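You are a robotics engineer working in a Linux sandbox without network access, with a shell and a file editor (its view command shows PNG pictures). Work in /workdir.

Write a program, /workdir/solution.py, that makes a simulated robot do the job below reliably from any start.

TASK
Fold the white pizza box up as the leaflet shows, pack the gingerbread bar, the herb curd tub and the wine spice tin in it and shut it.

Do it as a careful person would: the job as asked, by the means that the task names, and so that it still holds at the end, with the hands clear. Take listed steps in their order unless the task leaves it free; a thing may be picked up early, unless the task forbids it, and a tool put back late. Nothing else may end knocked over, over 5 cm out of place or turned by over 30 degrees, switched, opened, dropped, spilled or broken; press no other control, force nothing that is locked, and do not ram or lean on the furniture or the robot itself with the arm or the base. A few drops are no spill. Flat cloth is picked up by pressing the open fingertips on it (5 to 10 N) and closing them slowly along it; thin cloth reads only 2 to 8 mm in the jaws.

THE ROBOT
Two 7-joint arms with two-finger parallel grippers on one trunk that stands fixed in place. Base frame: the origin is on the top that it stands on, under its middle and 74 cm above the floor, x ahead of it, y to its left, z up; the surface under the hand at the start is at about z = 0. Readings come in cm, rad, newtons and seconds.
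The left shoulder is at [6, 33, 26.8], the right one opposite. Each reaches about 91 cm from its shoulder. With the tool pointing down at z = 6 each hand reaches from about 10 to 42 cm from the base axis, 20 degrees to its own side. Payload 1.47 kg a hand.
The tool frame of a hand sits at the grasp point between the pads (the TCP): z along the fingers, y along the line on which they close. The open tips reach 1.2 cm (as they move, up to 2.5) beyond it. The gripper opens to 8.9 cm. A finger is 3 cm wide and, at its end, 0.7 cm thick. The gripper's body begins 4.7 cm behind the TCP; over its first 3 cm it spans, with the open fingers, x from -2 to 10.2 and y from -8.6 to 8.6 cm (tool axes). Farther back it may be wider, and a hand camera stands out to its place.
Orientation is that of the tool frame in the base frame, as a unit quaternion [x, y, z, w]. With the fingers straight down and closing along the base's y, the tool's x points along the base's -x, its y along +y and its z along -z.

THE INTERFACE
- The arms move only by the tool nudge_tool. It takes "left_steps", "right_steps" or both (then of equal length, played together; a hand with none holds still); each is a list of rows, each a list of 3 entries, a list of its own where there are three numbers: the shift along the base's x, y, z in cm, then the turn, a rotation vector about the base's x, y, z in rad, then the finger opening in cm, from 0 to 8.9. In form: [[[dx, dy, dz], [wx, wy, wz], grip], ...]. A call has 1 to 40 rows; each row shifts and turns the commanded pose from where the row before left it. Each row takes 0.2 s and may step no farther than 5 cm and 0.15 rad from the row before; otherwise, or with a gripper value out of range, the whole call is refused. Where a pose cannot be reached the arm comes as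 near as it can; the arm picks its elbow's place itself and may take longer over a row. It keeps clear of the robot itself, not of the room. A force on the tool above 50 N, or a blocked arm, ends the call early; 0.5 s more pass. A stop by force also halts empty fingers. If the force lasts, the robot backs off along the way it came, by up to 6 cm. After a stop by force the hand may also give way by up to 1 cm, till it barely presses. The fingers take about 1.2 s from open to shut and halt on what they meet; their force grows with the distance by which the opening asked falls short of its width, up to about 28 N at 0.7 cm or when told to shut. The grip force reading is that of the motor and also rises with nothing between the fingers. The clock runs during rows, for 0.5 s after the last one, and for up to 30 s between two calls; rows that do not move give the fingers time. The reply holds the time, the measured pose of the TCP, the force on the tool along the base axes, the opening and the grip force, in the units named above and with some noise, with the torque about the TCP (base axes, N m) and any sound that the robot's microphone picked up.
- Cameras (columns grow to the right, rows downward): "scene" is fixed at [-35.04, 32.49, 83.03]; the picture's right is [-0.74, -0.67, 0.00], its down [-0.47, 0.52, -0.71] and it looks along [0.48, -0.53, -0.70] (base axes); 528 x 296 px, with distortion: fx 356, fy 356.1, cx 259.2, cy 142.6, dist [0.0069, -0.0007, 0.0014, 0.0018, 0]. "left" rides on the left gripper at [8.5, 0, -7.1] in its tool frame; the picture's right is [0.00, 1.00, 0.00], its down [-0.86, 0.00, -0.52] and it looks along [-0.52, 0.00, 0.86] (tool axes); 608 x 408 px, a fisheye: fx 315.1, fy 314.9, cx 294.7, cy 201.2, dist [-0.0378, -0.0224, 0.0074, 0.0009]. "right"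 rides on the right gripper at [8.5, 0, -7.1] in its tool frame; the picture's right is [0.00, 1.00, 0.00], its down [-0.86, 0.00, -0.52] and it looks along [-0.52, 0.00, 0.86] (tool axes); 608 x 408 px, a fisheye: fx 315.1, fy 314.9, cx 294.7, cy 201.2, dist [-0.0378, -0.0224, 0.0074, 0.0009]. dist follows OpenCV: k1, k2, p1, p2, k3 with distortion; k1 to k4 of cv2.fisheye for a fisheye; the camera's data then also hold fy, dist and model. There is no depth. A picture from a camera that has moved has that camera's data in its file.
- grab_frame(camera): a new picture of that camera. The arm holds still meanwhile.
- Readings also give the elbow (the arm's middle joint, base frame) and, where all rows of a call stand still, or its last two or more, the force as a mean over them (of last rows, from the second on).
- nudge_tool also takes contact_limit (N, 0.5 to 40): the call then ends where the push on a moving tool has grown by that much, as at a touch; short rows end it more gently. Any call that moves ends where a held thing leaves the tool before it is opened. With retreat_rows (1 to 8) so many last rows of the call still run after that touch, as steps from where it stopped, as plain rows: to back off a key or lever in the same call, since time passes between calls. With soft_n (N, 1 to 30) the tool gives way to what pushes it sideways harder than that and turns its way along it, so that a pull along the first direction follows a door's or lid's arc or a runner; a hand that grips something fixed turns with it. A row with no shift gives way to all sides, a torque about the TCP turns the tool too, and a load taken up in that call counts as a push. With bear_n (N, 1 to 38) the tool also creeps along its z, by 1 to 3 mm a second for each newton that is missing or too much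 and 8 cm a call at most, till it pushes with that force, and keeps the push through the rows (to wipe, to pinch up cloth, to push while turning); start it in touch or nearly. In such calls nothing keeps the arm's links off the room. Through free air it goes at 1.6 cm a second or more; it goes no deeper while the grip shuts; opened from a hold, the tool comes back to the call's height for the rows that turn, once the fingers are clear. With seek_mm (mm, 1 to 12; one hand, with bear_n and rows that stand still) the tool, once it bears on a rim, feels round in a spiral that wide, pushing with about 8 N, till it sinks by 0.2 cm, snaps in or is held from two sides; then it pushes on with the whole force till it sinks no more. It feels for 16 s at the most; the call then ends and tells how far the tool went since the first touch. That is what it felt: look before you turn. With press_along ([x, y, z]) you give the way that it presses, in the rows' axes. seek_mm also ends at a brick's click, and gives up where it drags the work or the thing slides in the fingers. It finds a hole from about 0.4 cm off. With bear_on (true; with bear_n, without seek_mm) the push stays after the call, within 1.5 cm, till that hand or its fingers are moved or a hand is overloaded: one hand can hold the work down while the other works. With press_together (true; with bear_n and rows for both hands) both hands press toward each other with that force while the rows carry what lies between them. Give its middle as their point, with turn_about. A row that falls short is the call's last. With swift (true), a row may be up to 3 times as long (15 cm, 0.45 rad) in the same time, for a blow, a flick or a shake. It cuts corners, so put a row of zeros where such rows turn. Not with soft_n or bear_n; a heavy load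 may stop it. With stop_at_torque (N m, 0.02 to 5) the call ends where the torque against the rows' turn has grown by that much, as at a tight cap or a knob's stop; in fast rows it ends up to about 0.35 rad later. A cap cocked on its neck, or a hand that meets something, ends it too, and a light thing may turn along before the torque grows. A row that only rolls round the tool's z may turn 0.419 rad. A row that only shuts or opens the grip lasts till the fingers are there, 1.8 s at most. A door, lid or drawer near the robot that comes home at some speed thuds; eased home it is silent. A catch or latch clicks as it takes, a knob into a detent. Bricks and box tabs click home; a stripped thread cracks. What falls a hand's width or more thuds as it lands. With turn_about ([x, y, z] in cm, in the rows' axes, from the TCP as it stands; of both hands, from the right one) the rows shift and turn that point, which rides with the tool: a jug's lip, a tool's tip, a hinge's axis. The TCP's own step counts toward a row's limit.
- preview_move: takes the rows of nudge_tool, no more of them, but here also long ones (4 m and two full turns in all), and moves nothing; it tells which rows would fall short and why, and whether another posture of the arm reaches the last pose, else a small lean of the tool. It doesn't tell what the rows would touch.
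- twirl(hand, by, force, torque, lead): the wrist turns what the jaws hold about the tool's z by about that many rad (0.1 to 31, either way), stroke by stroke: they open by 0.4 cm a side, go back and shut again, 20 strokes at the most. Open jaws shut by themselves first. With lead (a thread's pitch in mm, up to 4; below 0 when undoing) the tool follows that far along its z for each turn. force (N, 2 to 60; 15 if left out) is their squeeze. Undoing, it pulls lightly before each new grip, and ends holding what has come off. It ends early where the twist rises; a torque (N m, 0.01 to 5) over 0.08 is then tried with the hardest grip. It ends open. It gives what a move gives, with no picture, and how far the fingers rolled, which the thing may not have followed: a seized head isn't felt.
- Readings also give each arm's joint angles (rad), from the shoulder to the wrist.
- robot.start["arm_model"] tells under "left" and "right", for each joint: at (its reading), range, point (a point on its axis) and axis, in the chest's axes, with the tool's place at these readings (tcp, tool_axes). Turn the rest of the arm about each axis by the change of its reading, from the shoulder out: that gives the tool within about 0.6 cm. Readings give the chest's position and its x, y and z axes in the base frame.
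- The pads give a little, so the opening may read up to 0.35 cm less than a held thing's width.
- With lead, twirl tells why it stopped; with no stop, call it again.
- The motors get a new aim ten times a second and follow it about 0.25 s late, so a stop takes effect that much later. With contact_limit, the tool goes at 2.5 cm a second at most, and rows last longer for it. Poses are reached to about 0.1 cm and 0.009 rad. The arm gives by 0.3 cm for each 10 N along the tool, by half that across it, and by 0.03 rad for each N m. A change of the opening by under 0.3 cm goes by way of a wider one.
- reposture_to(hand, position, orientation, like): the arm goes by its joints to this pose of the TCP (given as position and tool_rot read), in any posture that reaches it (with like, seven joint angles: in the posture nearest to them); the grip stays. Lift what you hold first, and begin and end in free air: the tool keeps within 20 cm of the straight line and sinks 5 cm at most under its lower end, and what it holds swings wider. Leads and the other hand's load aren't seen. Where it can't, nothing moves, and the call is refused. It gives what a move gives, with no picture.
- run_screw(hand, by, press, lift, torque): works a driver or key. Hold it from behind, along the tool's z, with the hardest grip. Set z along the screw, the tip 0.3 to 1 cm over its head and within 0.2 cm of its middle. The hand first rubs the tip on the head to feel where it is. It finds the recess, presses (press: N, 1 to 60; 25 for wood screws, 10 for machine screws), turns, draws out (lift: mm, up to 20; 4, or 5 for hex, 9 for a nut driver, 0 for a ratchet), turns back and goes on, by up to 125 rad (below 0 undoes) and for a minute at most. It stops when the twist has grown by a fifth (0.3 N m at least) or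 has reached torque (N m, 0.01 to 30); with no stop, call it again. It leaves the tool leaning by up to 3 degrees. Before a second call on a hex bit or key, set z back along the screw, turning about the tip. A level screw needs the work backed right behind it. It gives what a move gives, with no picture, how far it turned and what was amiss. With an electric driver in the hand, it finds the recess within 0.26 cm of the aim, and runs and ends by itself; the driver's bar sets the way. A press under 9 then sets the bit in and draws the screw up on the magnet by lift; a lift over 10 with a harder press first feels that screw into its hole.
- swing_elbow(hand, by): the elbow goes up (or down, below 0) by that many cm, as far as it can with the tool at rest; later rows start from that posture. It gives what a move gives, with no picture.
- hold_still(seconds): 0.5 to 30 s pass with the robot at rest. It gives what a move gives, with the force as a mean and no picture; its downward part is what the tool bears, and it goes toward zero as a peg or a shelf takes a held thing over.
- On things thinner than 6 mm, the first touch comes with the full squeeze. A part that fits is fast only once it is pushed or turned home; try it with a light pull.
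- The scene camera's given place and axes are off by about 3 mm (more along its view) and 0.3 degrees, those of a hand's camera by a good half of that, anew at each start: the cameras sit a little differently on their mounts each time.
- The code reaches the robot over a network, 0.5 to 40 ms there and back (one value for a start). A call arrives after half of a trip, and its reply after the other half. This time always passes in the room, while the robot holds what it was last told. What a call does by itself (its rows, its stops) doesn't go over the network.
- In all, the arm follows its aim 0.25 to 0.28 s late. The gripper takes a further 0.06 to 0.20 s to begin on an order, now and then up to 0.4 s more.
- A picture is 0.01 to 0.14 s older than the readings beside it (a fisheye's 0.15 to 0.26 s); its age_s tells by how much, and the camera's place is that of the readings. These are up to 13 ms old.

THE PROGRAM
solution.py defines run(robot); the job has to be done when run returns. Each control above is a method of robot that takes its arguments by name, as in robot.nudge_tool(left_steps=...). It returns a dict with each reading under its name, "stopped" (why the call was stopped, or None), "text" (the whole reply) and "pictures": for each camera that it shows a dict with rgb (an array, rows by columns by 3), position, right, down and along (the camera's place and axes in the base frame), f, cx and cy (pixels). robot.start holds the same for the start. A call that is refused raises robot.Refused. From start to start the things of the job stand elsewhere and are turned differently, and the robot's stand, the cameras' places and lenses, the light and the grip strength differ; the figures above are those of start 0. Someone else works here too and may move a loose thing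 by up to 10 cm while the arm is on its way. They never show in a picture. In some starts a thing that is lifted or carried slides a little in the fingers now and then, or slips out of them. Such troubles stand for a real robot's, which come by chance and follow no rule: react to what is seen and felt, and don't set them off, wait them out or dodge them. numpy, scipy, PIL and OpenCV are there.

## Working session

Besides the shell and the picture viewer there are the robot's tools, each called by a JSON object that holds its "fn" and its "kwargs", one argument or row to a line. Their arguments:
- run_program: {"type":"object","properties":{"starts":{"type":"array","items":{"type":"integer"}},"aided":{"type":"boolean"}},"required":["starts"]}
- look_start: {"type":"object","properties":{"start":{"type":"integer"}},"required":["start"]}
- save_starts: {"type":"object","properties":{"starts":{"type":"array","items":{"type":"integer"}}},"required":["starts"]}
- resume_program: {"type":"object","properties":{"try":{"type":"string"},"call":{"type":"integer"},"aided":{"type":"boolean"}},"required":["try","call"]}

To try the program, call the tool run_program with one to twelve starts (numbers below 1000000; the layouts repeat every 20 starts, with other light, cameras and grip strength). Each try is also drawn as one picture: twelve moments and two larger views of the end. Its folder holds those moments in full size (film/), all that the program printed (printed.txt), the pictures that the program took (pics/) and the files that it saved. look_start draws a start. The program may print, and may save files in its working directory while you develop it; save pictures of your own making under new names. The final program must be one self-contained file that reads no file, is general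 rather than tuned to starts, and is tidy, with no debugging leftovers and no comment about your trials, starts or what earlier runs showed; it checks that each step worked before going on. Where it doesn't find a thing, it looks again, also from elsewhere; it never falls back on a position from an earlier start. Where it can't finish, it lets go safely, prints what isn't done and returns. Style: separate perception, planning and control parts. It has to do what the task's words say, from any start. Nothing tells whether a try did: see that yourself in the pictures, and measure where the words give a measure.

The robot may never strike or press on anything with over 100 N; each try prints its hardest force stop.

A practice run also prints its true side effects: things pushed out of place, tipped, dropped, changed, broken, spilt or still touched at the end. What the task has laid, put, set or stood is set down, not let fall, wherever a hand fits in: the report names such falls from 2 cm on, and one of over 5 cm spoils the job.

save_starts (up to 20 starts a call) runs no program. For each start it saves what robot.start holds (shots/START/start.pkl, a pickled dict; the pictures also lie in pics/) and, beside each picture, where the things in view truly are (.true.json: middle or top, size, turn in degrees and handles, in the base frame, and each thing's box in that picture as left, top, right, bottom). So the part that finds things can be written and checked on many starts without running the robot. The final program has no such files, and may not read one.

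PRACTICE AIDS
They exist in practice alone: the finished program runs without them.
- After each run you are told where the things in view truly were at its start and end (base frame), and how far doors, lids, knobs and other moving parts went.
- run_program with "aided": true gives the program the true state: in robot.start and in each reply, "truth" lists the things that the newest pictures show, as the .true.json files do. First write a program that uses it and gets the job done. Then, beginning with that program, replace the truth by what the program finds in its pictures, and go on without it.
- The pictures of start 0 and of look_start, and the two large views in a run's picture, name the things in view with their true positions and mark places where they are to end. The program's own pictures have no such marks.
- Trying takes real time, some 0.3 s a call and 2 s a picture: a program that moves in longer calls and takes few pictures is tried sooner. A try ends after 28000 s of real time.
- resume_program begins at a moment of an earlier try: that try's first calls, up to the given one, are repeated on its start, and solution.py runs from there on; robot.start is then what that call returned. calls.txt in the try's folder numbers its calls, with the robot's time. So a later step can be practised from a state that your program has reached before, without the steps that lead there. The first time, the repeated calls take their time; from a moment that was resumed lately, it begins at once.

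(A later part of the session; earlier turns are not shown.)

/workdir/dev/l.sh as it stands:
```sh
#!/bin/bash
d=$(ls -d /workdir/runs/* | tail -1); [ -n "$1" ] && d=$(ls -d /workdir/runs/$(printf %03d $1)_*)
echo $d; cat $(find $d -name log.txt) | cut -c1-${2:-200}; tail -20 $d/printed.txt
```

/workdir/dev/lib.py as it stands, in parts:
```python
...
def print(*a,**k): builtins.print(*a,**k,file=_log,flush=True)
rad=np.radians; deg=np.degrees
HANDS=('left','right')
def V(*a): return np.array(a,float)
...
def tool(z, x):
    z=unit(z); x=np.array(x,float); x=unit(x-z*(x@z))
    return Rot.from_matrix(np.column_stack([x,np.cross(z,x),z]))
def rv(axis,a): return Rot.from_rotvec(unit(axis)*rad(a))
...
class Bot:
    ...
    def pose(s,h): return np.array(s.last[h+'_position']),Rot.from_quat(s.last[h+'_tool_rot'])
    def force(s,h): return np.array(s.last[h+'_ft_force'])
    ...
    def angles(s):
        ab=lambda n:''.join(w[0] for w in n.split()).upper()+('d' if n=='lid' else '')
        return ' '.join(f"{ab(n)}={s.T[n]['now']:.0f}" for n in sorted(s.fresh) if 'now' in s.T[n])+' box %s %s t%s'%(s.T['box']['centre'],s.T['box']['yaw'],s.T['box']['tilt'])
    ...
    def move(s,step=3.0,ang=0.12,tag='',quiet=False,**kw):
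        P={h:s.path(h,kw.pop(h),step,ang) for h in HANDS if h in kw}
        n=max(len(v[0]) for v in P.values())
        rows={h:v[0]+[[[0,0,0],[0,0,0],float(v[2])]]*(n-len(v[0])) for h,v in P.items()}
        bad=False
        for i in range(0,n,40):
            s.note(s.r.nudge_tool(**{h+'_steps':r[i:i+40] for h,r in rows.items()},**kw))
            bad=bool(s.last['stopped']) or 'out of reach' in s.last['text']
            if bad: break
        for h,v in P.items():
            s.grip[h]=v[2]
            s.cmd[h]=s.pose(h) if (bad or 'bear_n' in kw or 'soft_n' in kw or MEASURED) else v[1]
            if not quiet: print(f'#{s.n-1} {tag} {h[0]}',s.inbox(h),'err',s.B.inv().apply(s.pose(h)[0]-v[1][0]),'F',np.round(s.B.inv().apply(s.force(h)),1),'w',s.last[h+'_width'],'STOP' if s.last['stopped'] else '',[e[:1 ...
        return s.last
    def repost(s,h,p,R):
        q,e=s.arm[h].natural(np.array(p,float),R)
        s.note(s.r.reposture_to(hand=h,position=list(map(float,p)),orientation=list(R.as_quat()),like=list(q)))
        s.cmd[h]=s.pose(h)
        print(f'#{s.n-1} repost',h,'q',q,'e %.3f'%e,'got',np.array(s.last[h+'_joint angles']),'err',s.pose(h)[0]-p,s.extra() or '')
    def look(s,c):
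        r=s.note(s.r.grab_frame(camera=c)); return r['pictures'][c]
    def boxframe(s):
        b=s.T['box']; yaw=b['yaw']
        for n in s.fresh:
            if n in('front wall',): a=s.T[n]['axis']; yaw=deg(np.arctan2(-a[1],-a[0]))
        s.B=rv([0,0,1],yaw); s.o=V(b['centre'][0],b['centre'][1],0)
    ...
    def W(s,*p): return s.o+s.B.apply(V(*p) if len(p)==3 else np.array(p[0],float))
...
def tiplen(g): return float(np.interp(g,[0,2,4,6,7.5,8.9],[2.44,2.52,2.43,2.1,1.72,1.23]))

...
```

{"fn": "run_program", "kwargs": {
  "starts": [6],
  "aided": true
}}

```text
start 6: the program ran to its end; ended at 25 s after 15 calls; force stops 0; side effects: none; picture: runs/007_start6/film.png
truly, at the start (base frame, cm): white pizza box middle [21.2, 4.0, 0.2], turned -175.0 degrees; gingerbread bar middle [21.7, -33.9, 1.0], turned -2.0 degrees; white pizza box inside top [21.2, 3.8, 0.3], turned -175.0 degrees; herb curd tub middle [23.3, 29.7, 1.3], turned 98.0 degrees; wine spice tin middle [29.3, 38.3, 1.1], turned -86.0 degrees; leaflet middle [49.1, -4.3, 13.3], turned -91.0 degrees; white pizza box left back ear middle [32.7, -6.0, 0.2], turned to 0.0 degrees (shut 90.0, open 0.0); white pizza box left side middle [31.7, 4.9, 0.2], turned to 0.0 degrees (shut 90.0, open 0.0); white pizza box left lid wing middle [32.7, -17.0, 0.2], turned to 0.0 degrees (shut 90.0, open 0.0); white pizza box back wall middle [22.2, -7.1, 0.2], turned to -0.0 degrees (shut 90.0, open 0.0); white pizza box left front ear middle [30.7, 16.1, 0.2], turned to -0.0 degrees (shut 90.0, open 0.0); white pizza box lid middle [23.2, -17.6, 0.2], turned to 0.0 degrees (shut 90.0, open 0.0); white pizza box front wall middle [20.2, 15.0, 0.2], turned to -0.0 degrees (shut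 90.0, open 0.0); white pizza box right back ear middle [11.7, -8.0, 0.2], turned to 0.0 degrees (shut 90.0, open 0.0); white pizza box wall top middle [19.9, 17.7, 0.2], turned to -0.0 degrees (shut 90.0, open 0.0); white pizza box lid flap middle [24.1, -27.6, 0.2], turned to 0.0 degrees (shut 90.0, open 0.0)
truly, at the end (base frame, cm): white pizza box middle [21.2, 4.0, 0.2], turned -175.0 degrees; gingerbread bar middle [21.7, -33.9, 1.0], turned -2.0 degrees; white pizza box inside top [21.2, 3.8, 0.3], turned -175.0 degrees; herb curd tub middle [23.3, 29.7, 1.3], turned 98.0 degrees; wine spice tin middle [29.3, 38.3, 1.1], turned -86.0 degrees; white pizza box left back ear middle [32.7, -6.0, 0.2], turned to 0.0 degrees (shut 90.0, open 0.0); white pizza box back wall middle [22.2, -7.1, 0.2], turned to -0.0 degrees (shut 90.0, open 0.0); white pizza box left side middle [31.7, 4.9, 0.2], turned to 0.0 degrees (shut 90.0, open 0.0); white pizza box left lid wing middle [32.7, -17.0, 0.2], turned to 0.0 degrees (shut 90.0, open 0.0); white pizza box lid middle [23.2, -17.6, 0.2], turned to 0.0 degrees (shut 90.0, open 0.0); leaflet middle [49.1, -4.3, 13.3], turned -91.0 degrees; white pizza box right back ear middle [11.7, -8.0, 0.2], turned to 0.0 degrees (shut 90.0, open 0.0); white pizza box right side middle [10.7, 3.0, 0.2], turned to 0.0 degrees (shut 90.0, open 0.0); white pizza box left front ear middle [30.7, 16.1, 0.2], turned to -0.0 degrees (shut 90.0, open 0.0); white pizza box front wall middle [20.2, 15.0, 0.2], turned to -0.0 degrees (shut 90.0, open 0.0); white pizza box right lid wing middle [13.7, -18.7, 0.2], turned to 0.0 degrees (shut 90.0, open 0.0)
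truly, parts that move: white pizza box left back ear turns from 90 (shut) to 0 (open) degrees: 0 at the start, 0 to 0 on the way, 0 at the end; white pizza box left side turns from 90 (shut) to 0 (open) degrees: 0 at the start, 0 to 0 on the way, 0 at the end; white pizza box left lid wing turns from 90 (shut) to 0 (open) degrees: 0 at the start, 0 to 0 on the way, 0 at the end; white pizza box back wall turns from 90 (shut) to 0 (open) degrees: -0 at the start, -0 to -0 on the way, -0 at the end; white pizza box left front ear turns from 90 (shut) to 0 (open) degrees: -0 at the start, -0 to -0 on the way, -0 at the end; white pizza box lid turns from 90 (shut) to 0 (open) degrees: 0 at the start, 0 to 0 on the way, 0 at the end; white pizza box front wall turns from 90 (shut) to 0 (open) degrees: -0 at the start, -0 to -0 on the way, -0 at the end; white pizza box right back ear turns from 90 (shut) to 0 (open) degrees: 0 at the start, 0 to 0 on the way, 0 at the end
```

```bash
cd /workdir; dev/l.sh | cut -c1-170; python3 - <<'E'
import cv2,glob,numpy as np
fs=sorted(glob.glob('runs/007*/pics/0[0-9][0-9]_*.png'))[3:]
ims=[cv2.resize(np.clip((cv2.imread(f)/255.)**.5*255,0,255).astype('uint8')[90:330,175:415],None,fx=2.2,fy=2.2,interpolation=cv2.INTER_CUBIC) for f in fs]
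ims+=[ims[0]*0]*(6-len(ims))
cv2.imwrite('tmp/a.png',np.vstack([np.hstack(ims[:3]),np.hstack(ims[3:6])]))
E
```

```text
/workdir/runs/007_start6
#1  l [-10.56 -20.14  28.07] err [ 0.09 -0.02  0.07] F [ 0.2  0.5 -0.1] w 8.87  
#1  r [-6.86 19.55 27.97] err [ 0.2  -0.16 -0.03] F [-0.8 -0.  -0.8] w 0.0  
#2 repost right q [ 0.94 -0.2  -0.    2.53  0.    0.81  2.51] e 0.000 got [ 0.84 -0.2   0.1   2.52  0.02  0.82  2.49] err [-0.01 -0.02  0.01] 
#3 repost left q [ 0.53 -0.87 -0.07  2.77  0.47  1.04  1.84] e 0.000 got [ 0.49 -0.86 -0.04  2.77  0.5   1.05  1.82] err [ 0.   -0.03 -0.07] 
#4  l [-6.64  1.81 20.61] err [0.02 0.02 0.3 ] F [0.2 0.9 0.9] w 8.87  
#6  r [-6.13  7.54 14.02] err [ 0.   -0.06  0.01] F [-0.4  1.   0. ] w 2.99  
#8  r [-6.13  7.54 14.02] err [ 0.   -0.06  0.01] F [-0.3 -0.5  0.2] w 8.87  
#10  r [-6.16  7.51 14.01] err [-0.03 -0.09  0.  ] F [-0.5 -1.2  0.7] w 2.99  
#12  r [-6.16  7.58 14.  ] err [-0.02 -0.02 -0.01] F [-0.6  1.2  0.3] w 0.0  
#14  r [-6.16  7.58 13.99] err [-0.02 -0.02 -0.02] F [ 0.9  1.3 -0.8] w 3.0  
```

View /workdir/tmp/a.png

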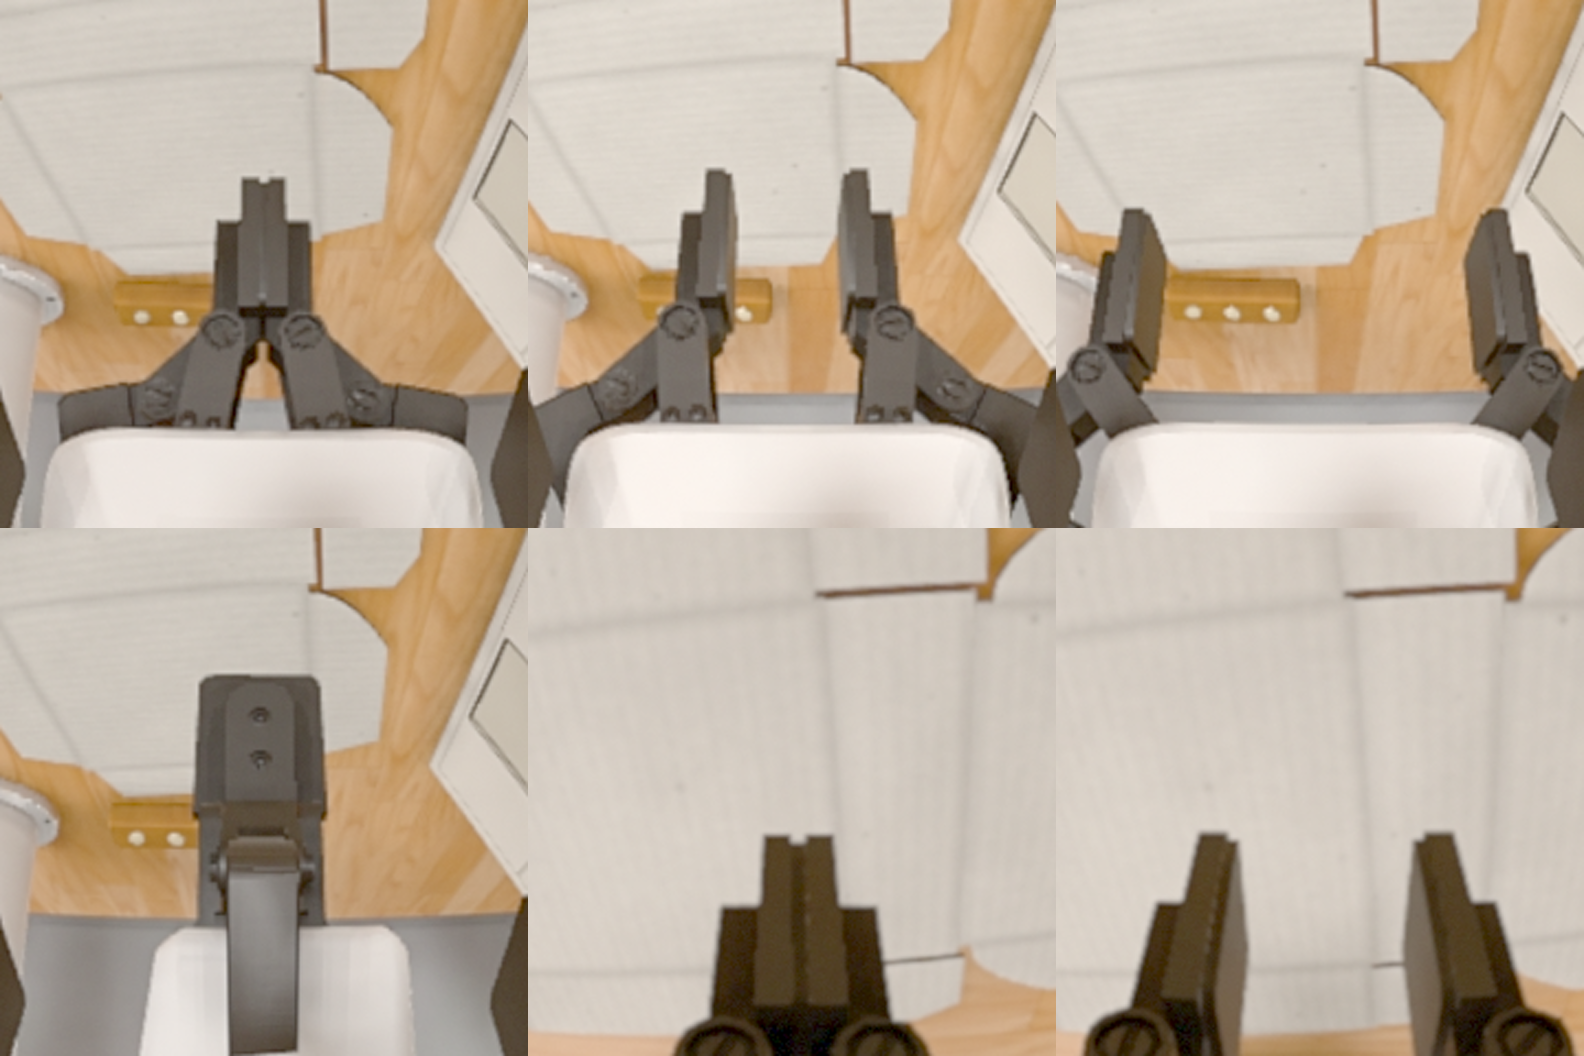

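```bash
cd /workdir; cat dev/lib.py - > solution.py <<'E'
def run(robot):
    b=Bot(robot); b.boxframe()
    g=7.0
    Rr=b.B*rv([0,1,0],-5)*tool([0,0,-1],[0,1,0])
    side=np.sign(Rr.apply([0,1,0])@b.B.apply([-1,0,0]))
    off=Rr.apply([0,side*g/2,tiplen(g)])
    def F(x,z): return (b.W(x,5,z)-off,Rr,g)
    b.move(right=[(b.W(-5,15,28),None,g)],left=[(b.W(-5,-20,28),None,0)])
    b.repost('right',b.W(-10,6,15),Rr)
    Rl=b.B*tool([0,0.3,-1],[0,-1,0])
    b.repost('left',b.W(3,-7,15),Rl)
    b.move(left=[(b.W(3,-6,4),)],right=[F(-13.5,1)])
    b.look('left'); print(b.angles())
    b.move(left=[(b.W(3,-6,1),)],contact_limit=3,step=.2)
    b.move(left=[(b.cmd['left'][0]-V(0,0,.4),)]+[(None,)]*2)
    b.move(right=[F(-13.5,-1)],contact_limit=3,step=.2)
    z0=b.pose('right')[0][2]+off[2]; print('z0',z0)
    for x in (-13.1,-13.0,-12.9,-12.8,-12.7,-12.6,-12.5,-12.4):
        b.move(right=[F(x,z0)]+[(None,)]*2)
        if b.B.inv().apply(b.force('right'))[0]<-5: break
    r=4.85
    for a in (3,6,10,15,20,30,40):
        b.move(right=[F(x+4.85-r*np.cos(rad(a)),z0+r*np.sin(rad(a)))]+[(None,)]*2,step=.2,tag=a)
        print(b.angles())
    b.look('left')
    b.move(right=[(b.cmd['right'][0]+b.B.apply([-1.5,0,0]),)]+[(None,)]*2)
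    print(b.angles())
    b.move(right=[(None,)]*20)
    print(b.angles())
    b.look('right'); print(b.angles())
E
```

```text
(no output)
```

{"fn": "run_program", "kwargs": {
  "starts": [6],
  "aided": true
}}

```text
start 6: the program ran to its end; ended at 43 s after 27 calls; force stops 0; side effects: pbox is still touched; picture: runs/008_start6/film.png
truly, at the start (base frame, cm): white pizza box middle [21.2, 4.0, 0.2], turned -175.0 degrees; gingerbread bar middle [21.7, -33.9, 1.0], turned -2.0 degrees; white pizza box inside top [21.2, 3.8, 0.3], turned -175.0 degrees; herb curd tub middle [23.3, 29.7, 1.3], turned 98.0 degrees; wine spice tin middle [29.3, 38.3, 1.1], turned -86.0 degrees; leaflet middle [49.1, -4.3, 13.3], turned -91.0 degrees; white pizza box left back ear middle [32.7, -6.0, 0.2], turned to 0.0 degrees (shut 90.0, open 0.0); white pizza box left side middle [31.7, 4.9, 0.2], turned to 0.0 degrees (shut 90.0, open 0.0); white pizza box left lid wing middle [32.7, -17.0, 0.2], turned to 0.0 degrees (shut 90.0, open 0.0); white pizza box back wall middle [22.2, -7.1, 0.2], turned to -0.0 degrees (shut 90.0, open 0.0); white pizza box left front ear middle [30.7, 16.1, 0.2], turned to -0.0 degrees (shut 90.0, open 0.0); white pizza box lid middle [23.2, -17.6, 0.2], turned to 0.0 degrees (shut 90.0, open 0.0); white pizza box front wall middle [20.2, 15.0, 0.2], turned to -0.0 degrees (shut 90.0, open 0.0); white pizza box right back ear middle [11.7, -8.0, 0.2], turned to 0.0 degrees (shut 90.0, open 0.0); white pizza box wall top middle [19.9, 17.7, 0.2], turned to -0.0 degrees (shut 90.0, open 0.0); white pizza box lid flap middle [24.1, -27.6, 0.2], turned to 0.0 degrees (shut 90.0, open 0.0)
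truly, at the end (base frame, cm): white pizza box middle [20.6, 4.0, 0.2], turned -176.0 degrees; gingerbread bar middle [21.7, -33.9, 1.0], turned -2.0 degrees; white pizza box inside top [20.6, 3.8, 0.3], turned -176.0 degrees; wine spice tin middle [29.3, 38.3, 1.1], turned -86.0 degrees; white pizza box front wall middle [19.8, 15.0, 0.2], turned to 0.0 degrees (shut 90.0, open 0.0); white pizza box left side middle [31.2, 4.8, 0.2], turned to 0.5 degrees (shut 90.0, open 0.0); white pizza box left back ear middle [32.0, -6.2, 0.2], turned to -0.0 degrees (shut 90.0, open 0.0); white pizza box wall top middle [19.6, 17.7, 0.2], turned to -0.0 degrees (shut 90.0, open 0.0); white pizza box right front ear middle [9.2, 14.4, 0.2], turned to 0.0 degrees (shut 90.0, open 0.0); white pizza box right side middle [10.1, 3.1, 0.2], turned to 0.0 degrees (shut 90.0, open 0.0); white pizza box inner wall middle [19.4, 20.4, 0.2], turned to -0.0 degrees (shut 90.0, open 0.0); white pizza box back wall middle [21.5, -7.1, 0.2], turned to 0.0 degrees (shut 90.0, open 0.0); white pizza box left front ear middle [30.3, 16.0, 0.2], turned to 0.0 degrees (shut 90.0, open 0.0); white pizza box left lid wing middle [31.8, -17.2, 0.2], turned to 0.0 degrees (shut 90.0, open 0.0); leaflet middle [49.1, -4.3, 13.3], turned -91.0 degrees; white pizza box right back ear middle [10.9, -7.8, 0.2], turned to 0.0 degrees (shut 90.0, open 0.0)
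truly, parts that move: white pizza box left back ear turns from 90 (shut) to 0 (open) degrees: 0 at the start, 0 to 0 on the way, -0 at the end; white pizza box left side turns from 90 (shut) to 0 (open) degrees: 0 at the start, 0 to 0.5 on the way, 0.5 at the end; white pizza box left lid wing turns from 90 (shut) to 0 (open) degrees: 0 at the start, 0 to 0 on the way, 0 at the end; white pizza box back wall turns from 90 (shut) to 0 (open) degrees: -0 at the start, -0 to -0 on the way, 0 at the end; white pizza box left front ear turns from 90 (shut) to 0 (open) degrees: -0 at the start, -0 to -0 on the way, 0 at the end; white pizza box lid turns from 90 (shut) to 0 (open) degrees: 0 at the start, 0 to 0 on the way, 0 at the end; white pizza box front wall turns from 90 (shut) to 0 (open) degrees: -0 at the start, -0 to -0 on the way, 0 at the end; white pizza box right back ear turns from 90 (shut) to 0 (open) degrees: 0 at the start, 0 to 0 on the way, 0 at the end
```

```bash
cd /workdir; dev/l.sh | cut -c1-170
```

```text
/workdir/runs/008_start6
#1  l [ -5.06 -19.99  27.95] err [-0.06  0.01 -0.05] F [0.1 0.4 0.1] w 0.0  
#1  r [-5.03 15.   28.05] err [-0.03  0.    0.05] F [-0.   0.8 -0.5] w 6.99  
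#2 repost right q [ 0.87 -0.05 -0.    2.32  0.08  0.93  2.3 ] e 0.000 got [ 0.74 -0.05  0.12  2.33  0.08  0.93  2.3 ] err [-0.01 -0.   -0.01] 
#3 repost left q [ 1.02 -1.03 -0.03  3.1   0.15  0.82  2.57] e 0.000 got [ 0.99 -1.02  0.02  3.1   0.2   0.82  2.54] err [-0.05 -0.04 -0.01] 
#4  l [ 2.91 -5.96  4.19] err [-0.09  0.04  0.19] F [-1.4  0.8 -0.2] w 0.0  
#4  r [-10.17   4.98   3.1 ] err [-0.   -0.02 -0.04] F [-0.  -0.5  0.8] w 6.99  
BW=-0 FW=-0 IW=0 LBE=0 LFE=-0 LLW=0 LS=0 RFE=-0 RS=0 WT=-0 box [21.2, 4.0, 0.2] -175.0 t0
#6  l [ 2.94 -5.94  3.07] err [-0.06  0.06  2.07] F [0.3 0.3 1.4] w 0.0 STOP 
#7  l [ 2.93 -5.93  3.03] err [-0.01  0.01  0.36] F [ 1.9 -1.6 13.5] w 0.0  
#8  r [-10.19   4.99   2.2 ] err [-0.02 -0.01  1.06] F [ 0.6 -0.1  2.1] w 6.99 STOP 
z0 0.055315357907105955
#9  r [-9.84  5.01  2.19] err [-0.07  0.01 -0.01] F [-0.2 -0.6  2.1] w 7.01  
#10  r [-9.71  5.02  2.17] err [-0.03  0.02 -0.03] F [-1.  -0.1  2.2] w 7.01  
#11  r [-9.57  5.1   2.21] err [0.   0.1  0.01] F [-0.4  0.6  3. ] w 7.01  
#12  r [-9.45  5.12  2.18] err [ 0.02  0.12 -0.02] F [-0.5  1.   0.3] w 6.98  
#13  r [-9.33  5.03  2.22] err [0.05 0.03 0.02] F [-0.4 -0.2  0.1] w 6.98  
#14  r [-9.26  5.06  2.21] err [0.01 0.06 0.01] F [-1.9  1.6  0. ] w 7.03  
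#15  r [-9.2   5.03  2.19] err [-0.02  0.03 -0.01] F [-0.3  0.6  2.8] w 6.98  
#16  r [-9.16  5.04  2.18] err [-0.09  0.04 -0.02] F [-1.6  0.2  2.2] w 7.04  
#17 3 r [-9.04  5.08  2.39] err [ 0.03  0.08 -0.06] F [ 1.2 -0.5 -0.3] w 7.0  
BW=-0 FW=0 IW=-0 LBE=0 LFE=0 LLW=0 LS=0 RFE=0 RS=0 WT=-0 box [20.6, 3.9, 0.2] -176.0 t0
#18 6 r [-8.97  5.    2.67] err [ 0.08  0.   -0.04] F [ 0.2  0.3 -0.6] w 7.0  
BW=-0 FW=0 IW=-0 LBE=0 LFE=0 LLW=0 LS=0 RFE=0 RS=0 WT=-0 box [20.6, 3.9, 0.2] -176.0 t0
#19 10 r [-8.96  5.01  3.  ] err [ 0.04  0.01 -0.04] F [0.8 0.2 0. ] w 7.0  
BW=-0 FW=0 IW=-0 LBE=0 LFE=0 LLW=0 LS=0 RFE=0 RS=0 WT=-0 box [20.6, 3.9, 0.2] -176.0 t0
#20 15 r [-8.86  5.02  3.42] err [ 0.05  0.02 -0.04] F [-0.  1.  1.] w 7.0  
BW=-0 FW=0 IW=-0 LBE=0 LFE=0 LLW=0 LS=0 RFE=0 RS=0 WT=-0 box [20.6, 3.9, 0.2] -176.0 t0
#21 20 r [-8.84  5.02  3.78] err [-0.05  0.02 -0.08] F [-0.3 -1.3 -0.5] w 7.0  
BW=-0 FW=0 IW=-0 LBE=0 LFE=0 LLW=0 LS=0 RFE=0 RS=0 WT=-0 box [20.6, 3.9, 0.2] -176.0 t0
#22 30 r [-8.47  5.    4.45] err [-0.04 -0.   -0.17] F [-0.4 -0.3 -0.1] w 7.0  
BW=0 FW=0 IW=-0 LBE=0 LFE=0 LLW=0 LS=0 RFE=0 RS=0 WT=-0 box [20.6, 3.9, 0.2] -176.0 t0
#23 40 r [-7.91  5.03  5.26] err [ 0.03  0.03 -0.06] F [-0.3 -0.2  0.4] w 7.0  
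BW=0 FW=0 IW=-0 LBE=0 LFE=0 LLW=0 LS=0 RBE=0 RFE=0 RS=0 WT=-0 box [20.6, 3.9, 0.2] -176.0 t0
#25  r [-9.37  5.05  5.14] err [ 0.07  0.05 -0.18] F [ 0.   0.3 -0.4] w 7.0  
BW=-0 FW=0 IW=-0 LBE=0 LFE=0 LLW=0 LS=0 RFE=0 RS=0 WT=-0 box [20.6, 4.0, 0.2] -176.0 t0
#26  r [-9.37  5.04  5.15] err [ 0.07  0.04 -0.17] F [ 0.  -0.6  0.2] w 7.0  
BW=0 FW=0 IW=-0 LBE=-0 LFE=0 LLW=0 LS=0 RFE=0 RS=0 WT=-0 box [20.6, 4.0, 0.2] -176.0 t0
BW=0 FW=0 IW=-0 LBE=-0 LFE=0 LLW=0 LS=0 RFE=0 RS=0 WT=-0 box [20.6, 4.0, 0.2] -176.0 t0
```

```bash
cd /workdir; python3 - <<'E'
s=open('dev/lib.py').read()
s=s.replace("""'w',s.last[h+'_width'],""","""'w',s.last[h+'_width'],'| o',np.round(s.B.inv().apply(s.force(HANDS[h=='left'])),0),""")
s=s.replace("""    def repost(""","""    def bear(s,h,n,rows=6):
        s.move(**{h:[(None,)]*rows},bear_n=n,bear_on=True,tag='bear')
    def ang(s,*names): return ' '.join(f"{n}={s.T[n]['now']:.1f}" for n in names)+' box %s %s t%s'%(s.T['box']['centre'],s.T['box']['yaw'],s.T['box']['tilt'])
    def repost(""")
open('dev/lib.py','w').write(s)
E
cat dev/lib.py - > solution.py <<'E'
def run(robot):
    b=Bot(robot); b.boxframe()
    g=7.0
    Rr=b.B*rv([0,1,0],-5)*tool([0,0,-1],[0,1,0])
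    side=np.sign(Rr.apply([0,1,0])@b.B.apply([-1,0,0]))
    off=Rr.apply([0,side*g/2,tiplen(g)])
    def F(x,z): return (b.W(x,3,z)-off,Rr,g)
    b.move(right=[(b.W(-5,15,28),None,g)],left=[(b.W(-5,-20,28),None,0)])
    b.repost('right',b.W(-10,6,15),Rr)
    Rl=b.B*tool([0,0.3,-1],[0,-1,0])
    b.repost('left',b.W(3,-7,15),Rl)
    b.move(left=[(b.W(3,-3,3.6),)],right=[F(-13.5,1)])
    b.look('left'); print(b.angles())
    b.move(right=[F(-13.5,-1)],contact_limit=3,step=.2)
    z0=b.pose('right')[0][2]+off[2]; print('z0',z0)
    b.bear('left',20)
    for x in (-13.1,-12.9,-12.8,-12.7,-12.6,-12.5,-12.4):
        b.move(right=[F(x,z0)]+[(None,)]*2); print(b.ang('left side'))
        if b.B.inv().apply(b.force('right'))[0]<-5: break
    r=4.85
    for a in (3,6,10,15,20,30,40):
        b.move(right=[F(x+4.85-r*np.cos(rad(a)),z0+r*np.sin(rad(a)))]+[(None,)]*2,step=.2,tag=a)
        print(b.ang('left side'))
    b.look('left')
    b.move(right=[(b.cmd['right'][0]+b.B.apply([-1.5,0,0]),)]+[(None,)]*2)
    print(b.angles())
    b.move(right=[(None,)]*20)
    print(b.angles())
    b.look('right'); print(b.angles())
E
```

```text
(no output)
```

{"fn": "run_program", "kwargs": {
  "starts": [6],
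  "aided": true
}}

```text
start 6: the program ran to its end; ended at 41 s after 25 calls; force stops 1, the hardest at 50 N; side effects: none; picture: runs/009_start6/film.png
truly, at the start (base frame, cm): white pizza box middle [21.2, 4.0, 0.2], turned -175.0 degrees; gingerbread bar middle [21.7, -33.9, 1.0], turned -2.0 degrees; white pizza box inside top [21.2, 3.8, 0.3], turned -175.0 degrees; herb curd tub middle [23.3, 29.7, 1.3], turned 98.0 degrees; wine spice tin middle [29.3, 38.3, 1.1], turned -86.0 degrees; leaflet middle [49.1, -4.3, 13.3], turned -91.0 degrees; white pizza box left back ear middle [32.7, -6.0, 0.2], turned to 0.0 degrees (shut 90.0, open 0.0); white pizza box left side middle [31.7, 4.9, 0.2], turned to 0.0 degrees (shut 90.0, open 0.0); white pizza box left lid wing middle [32.7, -17.0, 0.2], turned to 0.0 degrees (shut 90.0, open 0.0); white pizza box back wall middle [22.2, -7.1, 0.2], turned to -0.0 degrees (shut 90.0, open 0.0); white pizza box left front ear middle [30.7, 16.1, 0.2], turned to -0.0 degrees (shut 90.0, open 0.0); white pizza box lid middle [23.2, -17.6, 0.2], turned to 0.0 degrees (shut 90.0, open 0.0); white pizza box front wall middle [20.2, 15.0, 0.2], turned to -0.0 degrees (shut 90.0, open 0.0); white pizza box right back ear middle [11.7, -8.0, 0.2], turned to 0.0 degrees (shut 90.0, open 0.0); white pizza box wall top middle [19.9, 17.7, 0.2], turned to -0.0 degrees (shut 90.0, open 0.0); white pizza box lid flap middle [24.1, -27.6, 0.2], turned to 0.0 degrees (shut 90.0, open 0.0)
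truly, at the end (base frame, cm): white pizza box middle [20.7, 3.7, 0.2], turned -175.0 degrees; gingerbread bar middle [21.7, -33.9, 1.0], turned -2.0 degrees; white pizza box inside top [20.7, 3.5, 0.3], turned -175.0 degrees; herb curd tub middle [23.3, 29.7, 1.3], turned 98.0 degrees; wine spice tin middle [29.3, 38.3, 1.1], turned -86.0 degrees; white pizza box left side middle [31.2, 4.7, 0.2], turned to -0.0 degrees (shut 90.0, open 0.0); white pizza box front wall middle [19.7, 14.7, 0.2], turned to 0.0 degrees (shut 90.0, open 0.0); white pizza box right side middle [10.2, 2.7, 0.2], turned to 0.1 degrees (shut 90.0, open 0.0); white pizza box left back ear middle [32.3, -6.3, 0.2], turned to 0.1 degrees (shut 90.0, open 0.0); white pizza box wall top middle [19.4, 17.4, 0.2], turned to -0.0 degrees (shut 90.0, open 0.0); white pizza box right front ear middle [9.2, 13.9, 0.2], turned to 0.0 degrees (shut 90.0, open 0.0); white pizza box back wall middle [21.8, -7.3, 0.2], turned to -0.0 degrees (shut 90.0, open 0.0); white pizza box inner wall middle [19.2, 20.1, 0.2], turned to -0.0 degrees (shut 90.0, open 0.0); white pizza box left front ear middle [30.2, 15.9, 0.2], turned to 0.0 degrees (shut 90.0, open 0.0); white pizza box right back ear middle [11.3, -8.3, 0.2], turned to 0.1 degrees (shut 90.0, open 0.0); leaflet middle [49.1, -4.3, 13.3], turned -91.0 degrees
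truly, parts that move: white pizza box left back ear turns from 90 (shut) to 0 (open) degrees: 0 at the start, 0 to 0.1 on the way, 0.1 at the end; white pizza box left side turns from 90 (shut) to 0 (open) degrees: 0 at the start, 0 to 0 on the way, -0 at the end; white pizza box left lid wing turns from 90 (shut) to 0 (open) degrees: 0 at the start, 0 to 0 on the way, 0 at the end; white pizza box back wall turns from 90 (shut) to 0 (open) degrees: -0 at the start, -0 to -0 on the way, -0 at the end; white pizza box left front ear turns from 90 (shut) to 0 (open) degrees: -0 at the start, -0 to -0 on the way, 0 at the end; white pizza box lid turns from 90 (shut) to 0 (open) degrees: 0 at the start, 0 to 0 on the way, 0 at the end; white pizza box front wall turns from 90 (shut) to 0 (open) degrees: -0 at the start, -0 to -0 on the way, 0 at the end; white pizza box right back ear turns from 90 (shut) to 0 (open) degrees: 0 at the start, 0 to 0.1 on the way, 0.1 at the end
```

```bash
cd /workdir; dev/l.sh | cut -c1-170 | tail -n +8
```

```text
BW=-0 FW=-0 IW=0 LBE=0 LFE=-0 LS=0 RBE=0 RFE=-0 RS=0 WT=-0 box [21.2, 4.0, 0.2] -175.0 t0
#6  r [-10.15   3.11   2.21] err [0.02 0.11 1.07] F [1.5 0.1 2.1] w 6.99 | o [-1. -0.  0.] STOP 
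z0 0.06531535790710574
#7 bear l [ 2.84 -2.43  3.03] err [-0.16  0.57 -0.57] F [0.3 0.8 3. ] w 0.0 | o [-0. -0.  0.] STOP ['stops so far: 1, the hardest at 50 N', 'stopped in row 3 (left hand):
#8  r [-9.82  3.02  2.2 ] err [-0.04  0.02 -0.01] F [-0.4 -0.5  0.1] w 6.99 | o [ 0.  0. -0.]  ['stops so far: 1, the hardest at 50 N']
left side=0.0 box [21.3, 3.8, 0.2] -175.0 t0
#9  r [-9.58  2.94  2.22] err [-0.01 -0.06  0.01] F [-0.7  0.3  0.2] w 6.99 | o [0. 1. 0.]  ['stops so far: 1, the hardest at 50 N']
left side=0.0 box [21.2, 3.8, 0.2] -175.0 t0
#10  r [-9.49  2.97  2.21] err [-0.02 -0.03  0.  ] F [-0.2  0.2 -0.6] w 6.99 | o [-0.  1. -0.]  ['stops so far: 1, the hardest at 50 N']
left side=-0.0 box [21.1, 3.8, 0.2] -175.0 t0
#11  r [-9.42  3.09  2.21] err [-0.05  0.09  0.  ] F [-0.2  0.   0.2] w 6.99 | o [ 0. -0.  1.]  ['stops so far: 1, the hardest at 50 N']
left side=-0.0 box [21.0, 3.8, 0.2] -175.0 t0
#12  r [-9.3   3.07  2.21] err [-0.03  0.07  0.  ] F [0.4 0.4 0. ] w 6.99 | o [1. 0. 0.]  ['stops so far: 1, the hardest at 50 N']
left side=-0.0 box [20.9, 3.7, 0.2] -175.0 t0
#13  r [-9.22  3.07  2.21] err [-0.05  0.07  0.  ] F [ 0.2 -0.7  0. ] w 6.99 | o [-1.  1. -0.]  ['stops so far: 1, the hardest at 50 N']
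left side=-0.0 box [20.8, 3.7, 0.2] -175.0 t0
#14  r [-9.12  3.08  2.23] err [-0.05  0.08  0.02] F [ 0.5 -0.1 -0.6] w 6.99 | o [-0.  1. -0.]  ['stops so far: 1, the hardest at 50 N']
left side=-0.0 box [20.7, 3.7, 0.2] -175.0 t0
#15 3 r [-9.13  3.    2.46] err [-0.06  0.   -0.  ] F [-0.  -0.2 -0.1] w 6.99 | o [-1. -0.  1.]  ['stops so far: 1, the hardest at 50 N']
left side=-0.0 box [20.7, 3.7, 0.2] -175.0 t0
#16 6 r [-9.11  2.98  2.75] err [-0.06 -0.02  0.03] F [ 0.5 -0.4  0.1] w 6.99 | o [1. 0. 0.]  ['stops so far: 1, the hardest at 50 N']
left side=-0.0 box [20.7, 3.7, 0.2] -175.0 t0
#17 10 r [-9.03  2.98  3.08] err [-0.03 -0.02  0.03] F [-1.  -0.3 -0.4] w 6.99 | o [ 0. -0.  0.]  ['stops so far: 1, the hardest at 50 N']
left side=-0.0 box [20.7, 3.7, 0.2] -175.0 t0
#18 15 r [-8.94  3.01  3.48] err [-0.03  0.01  0.01] F [-0.8 -0.7  0.2] w 6.99 | o [ 0.  0. -0.]  ['stops so far: 1, the hardest at 50 N']
left side=-0.0 box [20.7, 3.7, 0.2] -175.0 t0
#19 20 r [-8.78  2.95  3.85] err [ 0.   -0.05 -0.02] F [ 1.3  0.2 -0.6] w 6.99 | o [ 0.  1. -0.]  ['stops so far: 1, the hardest at 50 N']
left side=-0.0 box [20.7, 3.7, 0.2] -175.0 t0
#20 30 r [-8.52  2.99  4.64] err [-0.09 -0.01  0.  ] F [ 0.7 -0.2  0.1] w 6.99 | o [ 0. -0.  1.]  ['stops so far: 1, the hardest at 50 N']
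left side=-0.0 box [20.7, 3.7, 0.2] -175.0 t0
#21 40 r [-7.9   2.96  5.31] err [ 0.04 -0.04 -0.02] F [0.4 0.7 0.2] w 6.99 | o [ 1. -1. -1.]  ['stops so far: 1, the hardest at 50 N']
left side=-0.0 box [20.7, 3.7, 0.2] -175.0 t0
#23  r [-9.51  3.07  5.31] err [-0.07  0.07 -0.02] F [-0.7  0.1 -0.2] w 6.99 | o [ 0.  0. -0.]  ['stops so far: 1, the hardest at 50 N']
BW=-0 FW=0 IW=-0 LBE=0 LFE=0 LS=-0 RBE=0 RFE=0 RS=0 WT=-0 box [20.7, 3.7, 0.2] -175.0 t0
#24  r [-9.49  3.06  5.31] err [-0.05  0.06 -0.02] F [0.4 0.1 1.6] w 6.99 | o [ 1. -1.  1.]  ['stops so far: 1, the hardest at 50 N']
BW=-0 FW=0 IW=-0 LBE=0 LFE=0 LS=-0 RBE=0 RFE=0 RS=0 WT=-0 box [20.7, 3.7, 0.2] -175.0 t0
BW=-0 FW=0 IW=-0 LBE=0 LFE=0 LS=-0 RBE=0 RFE=0 RS=0 WT=-0 box [20.7, 3.7, 0.2] -175.0 t0
```

```bash
cd /workdir; python3 - <<'E'
s=open('dev/lib.py').read()
s=s.replace("if 'as much as was asked' not in e]","if 'as much as was asked' not in e and 'stops so far' not in e]")
s=s.replace("""        for h,v in P.items():
            s.grip[h]=v[2]""","""        if s.last['stopped']: s.cmd={h:s.pose(h) for h in HANDS}
        for h,v in P.items():
            s.grip[h]=v[2]""")
open('dev/lib.py','w').write(s)
s=open('solution.py').read()
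s=s[s.index('def run(robot)'):]
s=s.replace("b.bear('left',20)","""b.move(left=[(b.W(3,-3,1),)],contact_limit=3,step=.2)
    b.move(left=[(b.cmd['left'][0]-V(0,0,.5),)]+[(None,)]*2)""")
open('solution.py','w').write(open('dev/lib.py').read()+s)
E
```

```text
(no output)
```

{"fn": "run_program", "kwargs": {
  "starts": [6],
  "aided": true
}}

```text
start 6: the program ran to its end; ended at 42 s after 26 calls; force stops 1, the hardest at 60 N; side effects: none; picture: runs/010_start6/film.png
truly, at the start (base frame, cm): white pizza box middle [21.2, 4.0, 0.2], turned -175.0 degrees; gingerbread bar middle [21.7, -33.9, 1.0], turned -2.0 degrees; white pizza box inside top [21.2, 3.8, 0.3], turned -175.0 degrees; herb curd tub middle [23.3, 29.7, 1.3], turned 98.0 degrees; wine spice tin middle [29.3, 38.3, 1.1], turned -86.0 degrees; leaflet middle [49.1, -4.3, 13.3], turned -91.0 degrees; white pizza box left back ear middle [32.7, -6.0, 0.2], turned to 0.0 degrees (shut 90.0, open 0.0); white pizza box left side middle [31.7, 4.9, 0.2], turned to 0.0 degrees (shut 90.0, open 0.0); white pizza box left lid wing middle [32.7, -17.0, 0.2], turned to 0.0 degrees (shut 90.0, open 0.0); white pizza box back wall middle [22.2, -7.1, 0.2], turned to -0.0 degrees (shut 90.0, open 0.0); white pizza box left front ear middle [30.7, 16.1, 0.2], turned to -0.0 degrees (shut 90.0, open 0.0); white pizza box lid middle [23.2, -17.6, 0.2], turned to 0.0 degrees (shut 90.0, open 0.0); white pizza box front wall middle [20.2, 15.0, 0.2], turned to -0.0 degrees (shut 90.0, open 0.0); white pizza box right back ear middle [11.7, -8.0, 0.2], turned to 0.0 degrees (shut 90.0, open 0.0); white pizza box wall top middle [19.9, 17.7, 0.2], turned to -0.0 degrees (shut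 90.0, open 0.0); white pizza box lid flap middle [24.1, -27.6, 0.2], turned to 0.0 degrees (shut 90.0, open 0.0)
truly, at the end (base frame, cm): white pizza box middle [20.7, 3.6, 0.2], turned -174.0 degrees; gingerbread bar middle [21.7, -33.9, 1.0], turned -2.0 degrees; white pizza box inside top [20.7, 3.5, 0.3], turned -174.0 degrees; wine spice tin middle [29.3, 38.3, 1.1], turned -86.0 degrees; white pizza box left side middle [31.2, 4.6, 0.2], turned to -0.0 degrees (shut 90.0, open 0.0); white pizza box front wall middle [19.6, 14.6, 0.2], turned to 0.0 degrees (shut 90.0, open 0.0); white pizza box right side middle [10.1, 2.6, 0.2], turned to 0.1 degrees (shut 90.0, open 0.0); white pizza box left back ear middle [32.2, -6.3, 0.2], turned to 0.0 degrees (shut 90.0, open 0.0); white pizza box wall top middle [19.3, 17.4, 0.2], turned to -0.0 degrees (shut 90.0, open 0.0); white pizza box right front ear middle [9.1, 13.8, 0.2], turned to 0.0 degrees (shut 90.0, open 0.0); white pizza box inner wall middle [19.0, 20.1, 0.2], turned to -0.0 degrees (shut 90.0, open 0.0); white pizza box back wall middle [21.7, -7.4, 0.2], turned to -0.0 degrees (shut 90.0, open 0.0); white pizza box left front ear middle [30.1, 15.8, 0.2], turned to 0.0 degrees (shut 90.0, open 0.0); white pizza box right back ear middle [11.2, -8.4, 0.2], turned to 0.1 degrees (shut 90.0, open 0.0); leaflet middle [49.1, -4.3, 13.3], turned -91.0 degrees; white pizza box left lid wing middle [32.3, -17.3, 0.2], turned to 0.0 degrees (shut 90.0, open 0.0)
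truly, parts that move: white pizza box left back ear turns from 90 (shut) to 0 (open) degrees: 0 at the start, 0 to 0 on the way, 0 at the end; white pizza box left side turns from 90 (shut) to 0 (open) degrees: 0 at the start, 0 to 0.1 on the way, -0 at the end; white pizza box left lid wing turns from 90 (shut) to 0 (open) degrees: 0 at the start, 0 to 0 on the way, 0 at the end; white pizza box back wall turns from 90 (shut) to 0 (open) degrees: -0 at the start, -0 to -0 on the way, -0 at the end; white pizza box left front ear turns from 90 (shut) to 0 (open) degrees: -0 at the start, -0 to -0 on the way, 0 at the end; white pizza box lid turns from 90 (shut) to 0 (open) degrees: 0 at the start, 0 to 0 on the way, 0 at the end; white pizza box front wall turns from 90 (shut) to 0 (open) degrees: -0 at the start, -0 to -0 on the way, 0 at the end; white pizza box right back ear turns from 90 (shut) to 0 (open) degrees: 0 at the start, 0 to 0.1 on the way, 0.1 at the end
```

```bash
cd /workdir; dev/l.sh | cut -c1-130 | tail -n +9
```

```text
#6  r [-10.12   3.08   2.23] err [0.05 0.08 1.09] F [ 1.2 -0.   1.4] w 6.99 | o [-1. -0.  0.] STOP 
z0 0.08531535790710576
#7  l [ 2.97 -2.94  3.06] err [-0.03  0.06  2.06] F [-1.1 -0.   0.8] w 0.0 | o [ 0.  1. -0.] STOP 
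#8  l [ 2.94 -2.77  3.  ] err [-0.02  0.17  0.44] F [0.7 0.8 1.4] w 0.0 | o [-0.  1. -1.] STOP ['stopped in row 2 (left hand): the
#9  r [-9.75  2.99  2.21] err [ 0.02 -0.01 -0.02] F [ 1.2 -0.4  0.4] w 6.99 | o [-0. -0.  0.]  
left side=0.1 box [21.3, 3.8, 0.2] -175.0 t0
#10  r [-9.66  2.99  2.23] err [-0.09 -0.01  0.  ] F [0.9 0.  0.5] w 6.99 | o [0. 0. 0.]  
left side=0.1 box [21.3, 3.8, 0.2] -175.0 t0
#11  r [-9.52  2.99  2.21] err [-0.05 -0.01 -0.02] F [-1.   0.1  0.2] w 6.99 | o [ 0.  1. -0.]  
left side=0.0 box [21.1, 3.7, 0.2] -175.0 t0
#12  r [-9.41  3.01  2.23] err [-0.03  0.01  0.  ] F [-0.2  0.1  0.1] w 6.99 | o [-0.  0.  0.]  
left side=0.0 box [21.0, 3.7, 0.2] -175.0 t0
#13  r [-9.3   3.03  2.21] err [-0.02  0.03 -0.02] F [ 0.  -1.1 -0.5] w 6.99 | o [1. 0. 0.]  
left side=-0.0 box [20.9, 3.7, 0.2] -174.0 t0
#14  r [-9.2   3.03  2.22] err [-0.02  0.03 -0.01] F [-0.6 -0.6  0.6] w 6.99 | o [ 0. -0.  1.]  
left side=-0.0 box [20.8, 3.7, 0.2] -174.0 t0
#15  r [-9.14  3.03  2.23] err [-0.06  0.03  0.  ] F [-0.5 -0.8  0.4] w 6.99 | o [ 0.  1. -0.]  
left side=-0.0 box [20.7, 3.6, 0.2] -174.0 t0
#16 3 r [-9.03  2.94  2.53] err [ 0.03 -0.06  0.05] F [-0.2  0.8 -0.3] w 6.99 | o [-0.  0.  1.]  
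left side=-0.0 box [20.7, 3.6, 0.2] -174.0 t0
#17 6 r [-9.02  2.96  2.76] err [ 0.03 -0.04  0.02] F [ 0.2 -0.5  0. ] w 6.99 | o [-0.  1.  0.]  
left side=-0.0 box [20.7, 3.6, 0.2] -174.0 t0
#18 10 r [-9.02  2.96  3.11] err [-0.02 -0.04  0.04] F [-0.5 -0.2 -0.1] w 6.99 | o [-0.  1.  0.]  
left side=-0.0 box [20.7, 3.6, 0.2] -174.0 t0
#19 15 r [-8.86  2.92  3.59] err [ 0.04 -0.08  0.1 ] F [ 0.1 -0.1  0.1] w 6.99 | o [ 1. -1.  0.]  
left side=-0.0 box [20.7, 3.6, 0.2] -174.0 t0
#20 20 r [-8.81  3.01  3.91] err [-0.02  0.01  0.02] F [-0.7  0.1  1. ] w 6.99 | o [ 1. -0. -1.]  
left side=-0.0 box [20.7, 3.6, 0.2] -174.0 t0
#21 30 r [-8.52  3.04  4.67] err [-0.1   0.04  0.02] F [ 0.3 -0.2  0.9] w 6.99 | o [-0.  0.  0.]  
left side=-0.0 box [20.7, 3.6, 0.2] -174.0 t0
#22 40 r [-7.95  2.97  5.25] err [-0.01 -0.03 -0.1 ] F [ 0.4  0.5 -0.6] w 6.99 | o [-0. -1. -0.]  
left side=-0.0 box [20.7, 3.6, 0.2] -174.0 t0
#24  r [-9.48  3.06  5.21] err [-0.04  0.06 -0.14] F [ 0.1  1.  -0.1] w 6.99 | o [-0.  0.  1.]  
BW=-0 FW=0 IW=-0 LBE=0 LFE=0 LS=-0 RBE=0 RFE=0 RS=0 WT=-0 box [20.7, 3.6, 0.2] -174.0 t0
#25  r [-9.47  3.07  5.21] err [-0.03  0.07 -0.14] F [ 0.5  0.3 -0.3] w 6.99 | o [-0. -0.  0.]  
BW=-0 FW=0 IW=-0 LBE=0 LFE=0 LS=-0 RBE=0 RFE=0 RS=0 WT=-0 box [20.7, 3.6, 0.2] -174.0 t0
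BW=-0 FW=0 IW=-0 LBE=0 LFE=0 LS=-0 RBE=0 RFE=0 RS=0 WT=-0 box [20.7, 3.6, 0.2] -174.0 t0
```

```bash
cd /workdir; python3 - <<'E'
s=open('dev/lib.py').read()
s=s.replace("""    def bear(""","""    def touch(s,h,d=(0,0,-3),lim=3):
        s.move(**{h:[(s.cmd[h][0]+V(*d),)]},contact_limit=lim,step=.15,tag='touch')
    def press(s,h,d=.45):
        s.move(**{h:[(s.cmd[h][0]-V(0,0,d),)]+[(None,)]*2},step=.05,tag='press')
    def bear(""")
open('dev/lib.py','w').write(s)
s=open('solution.py').read()
s=s[s.index('def run(robot)'):]
s=s.replace("b.move(left=[(b.cmd['left'][0]-V(0,0,.5),)]+[(None,)]*2)","b.press('left')")
open('solution.py','w').write(open('dev/lib.py').read()+s)
E
```

```text
(no output)
```

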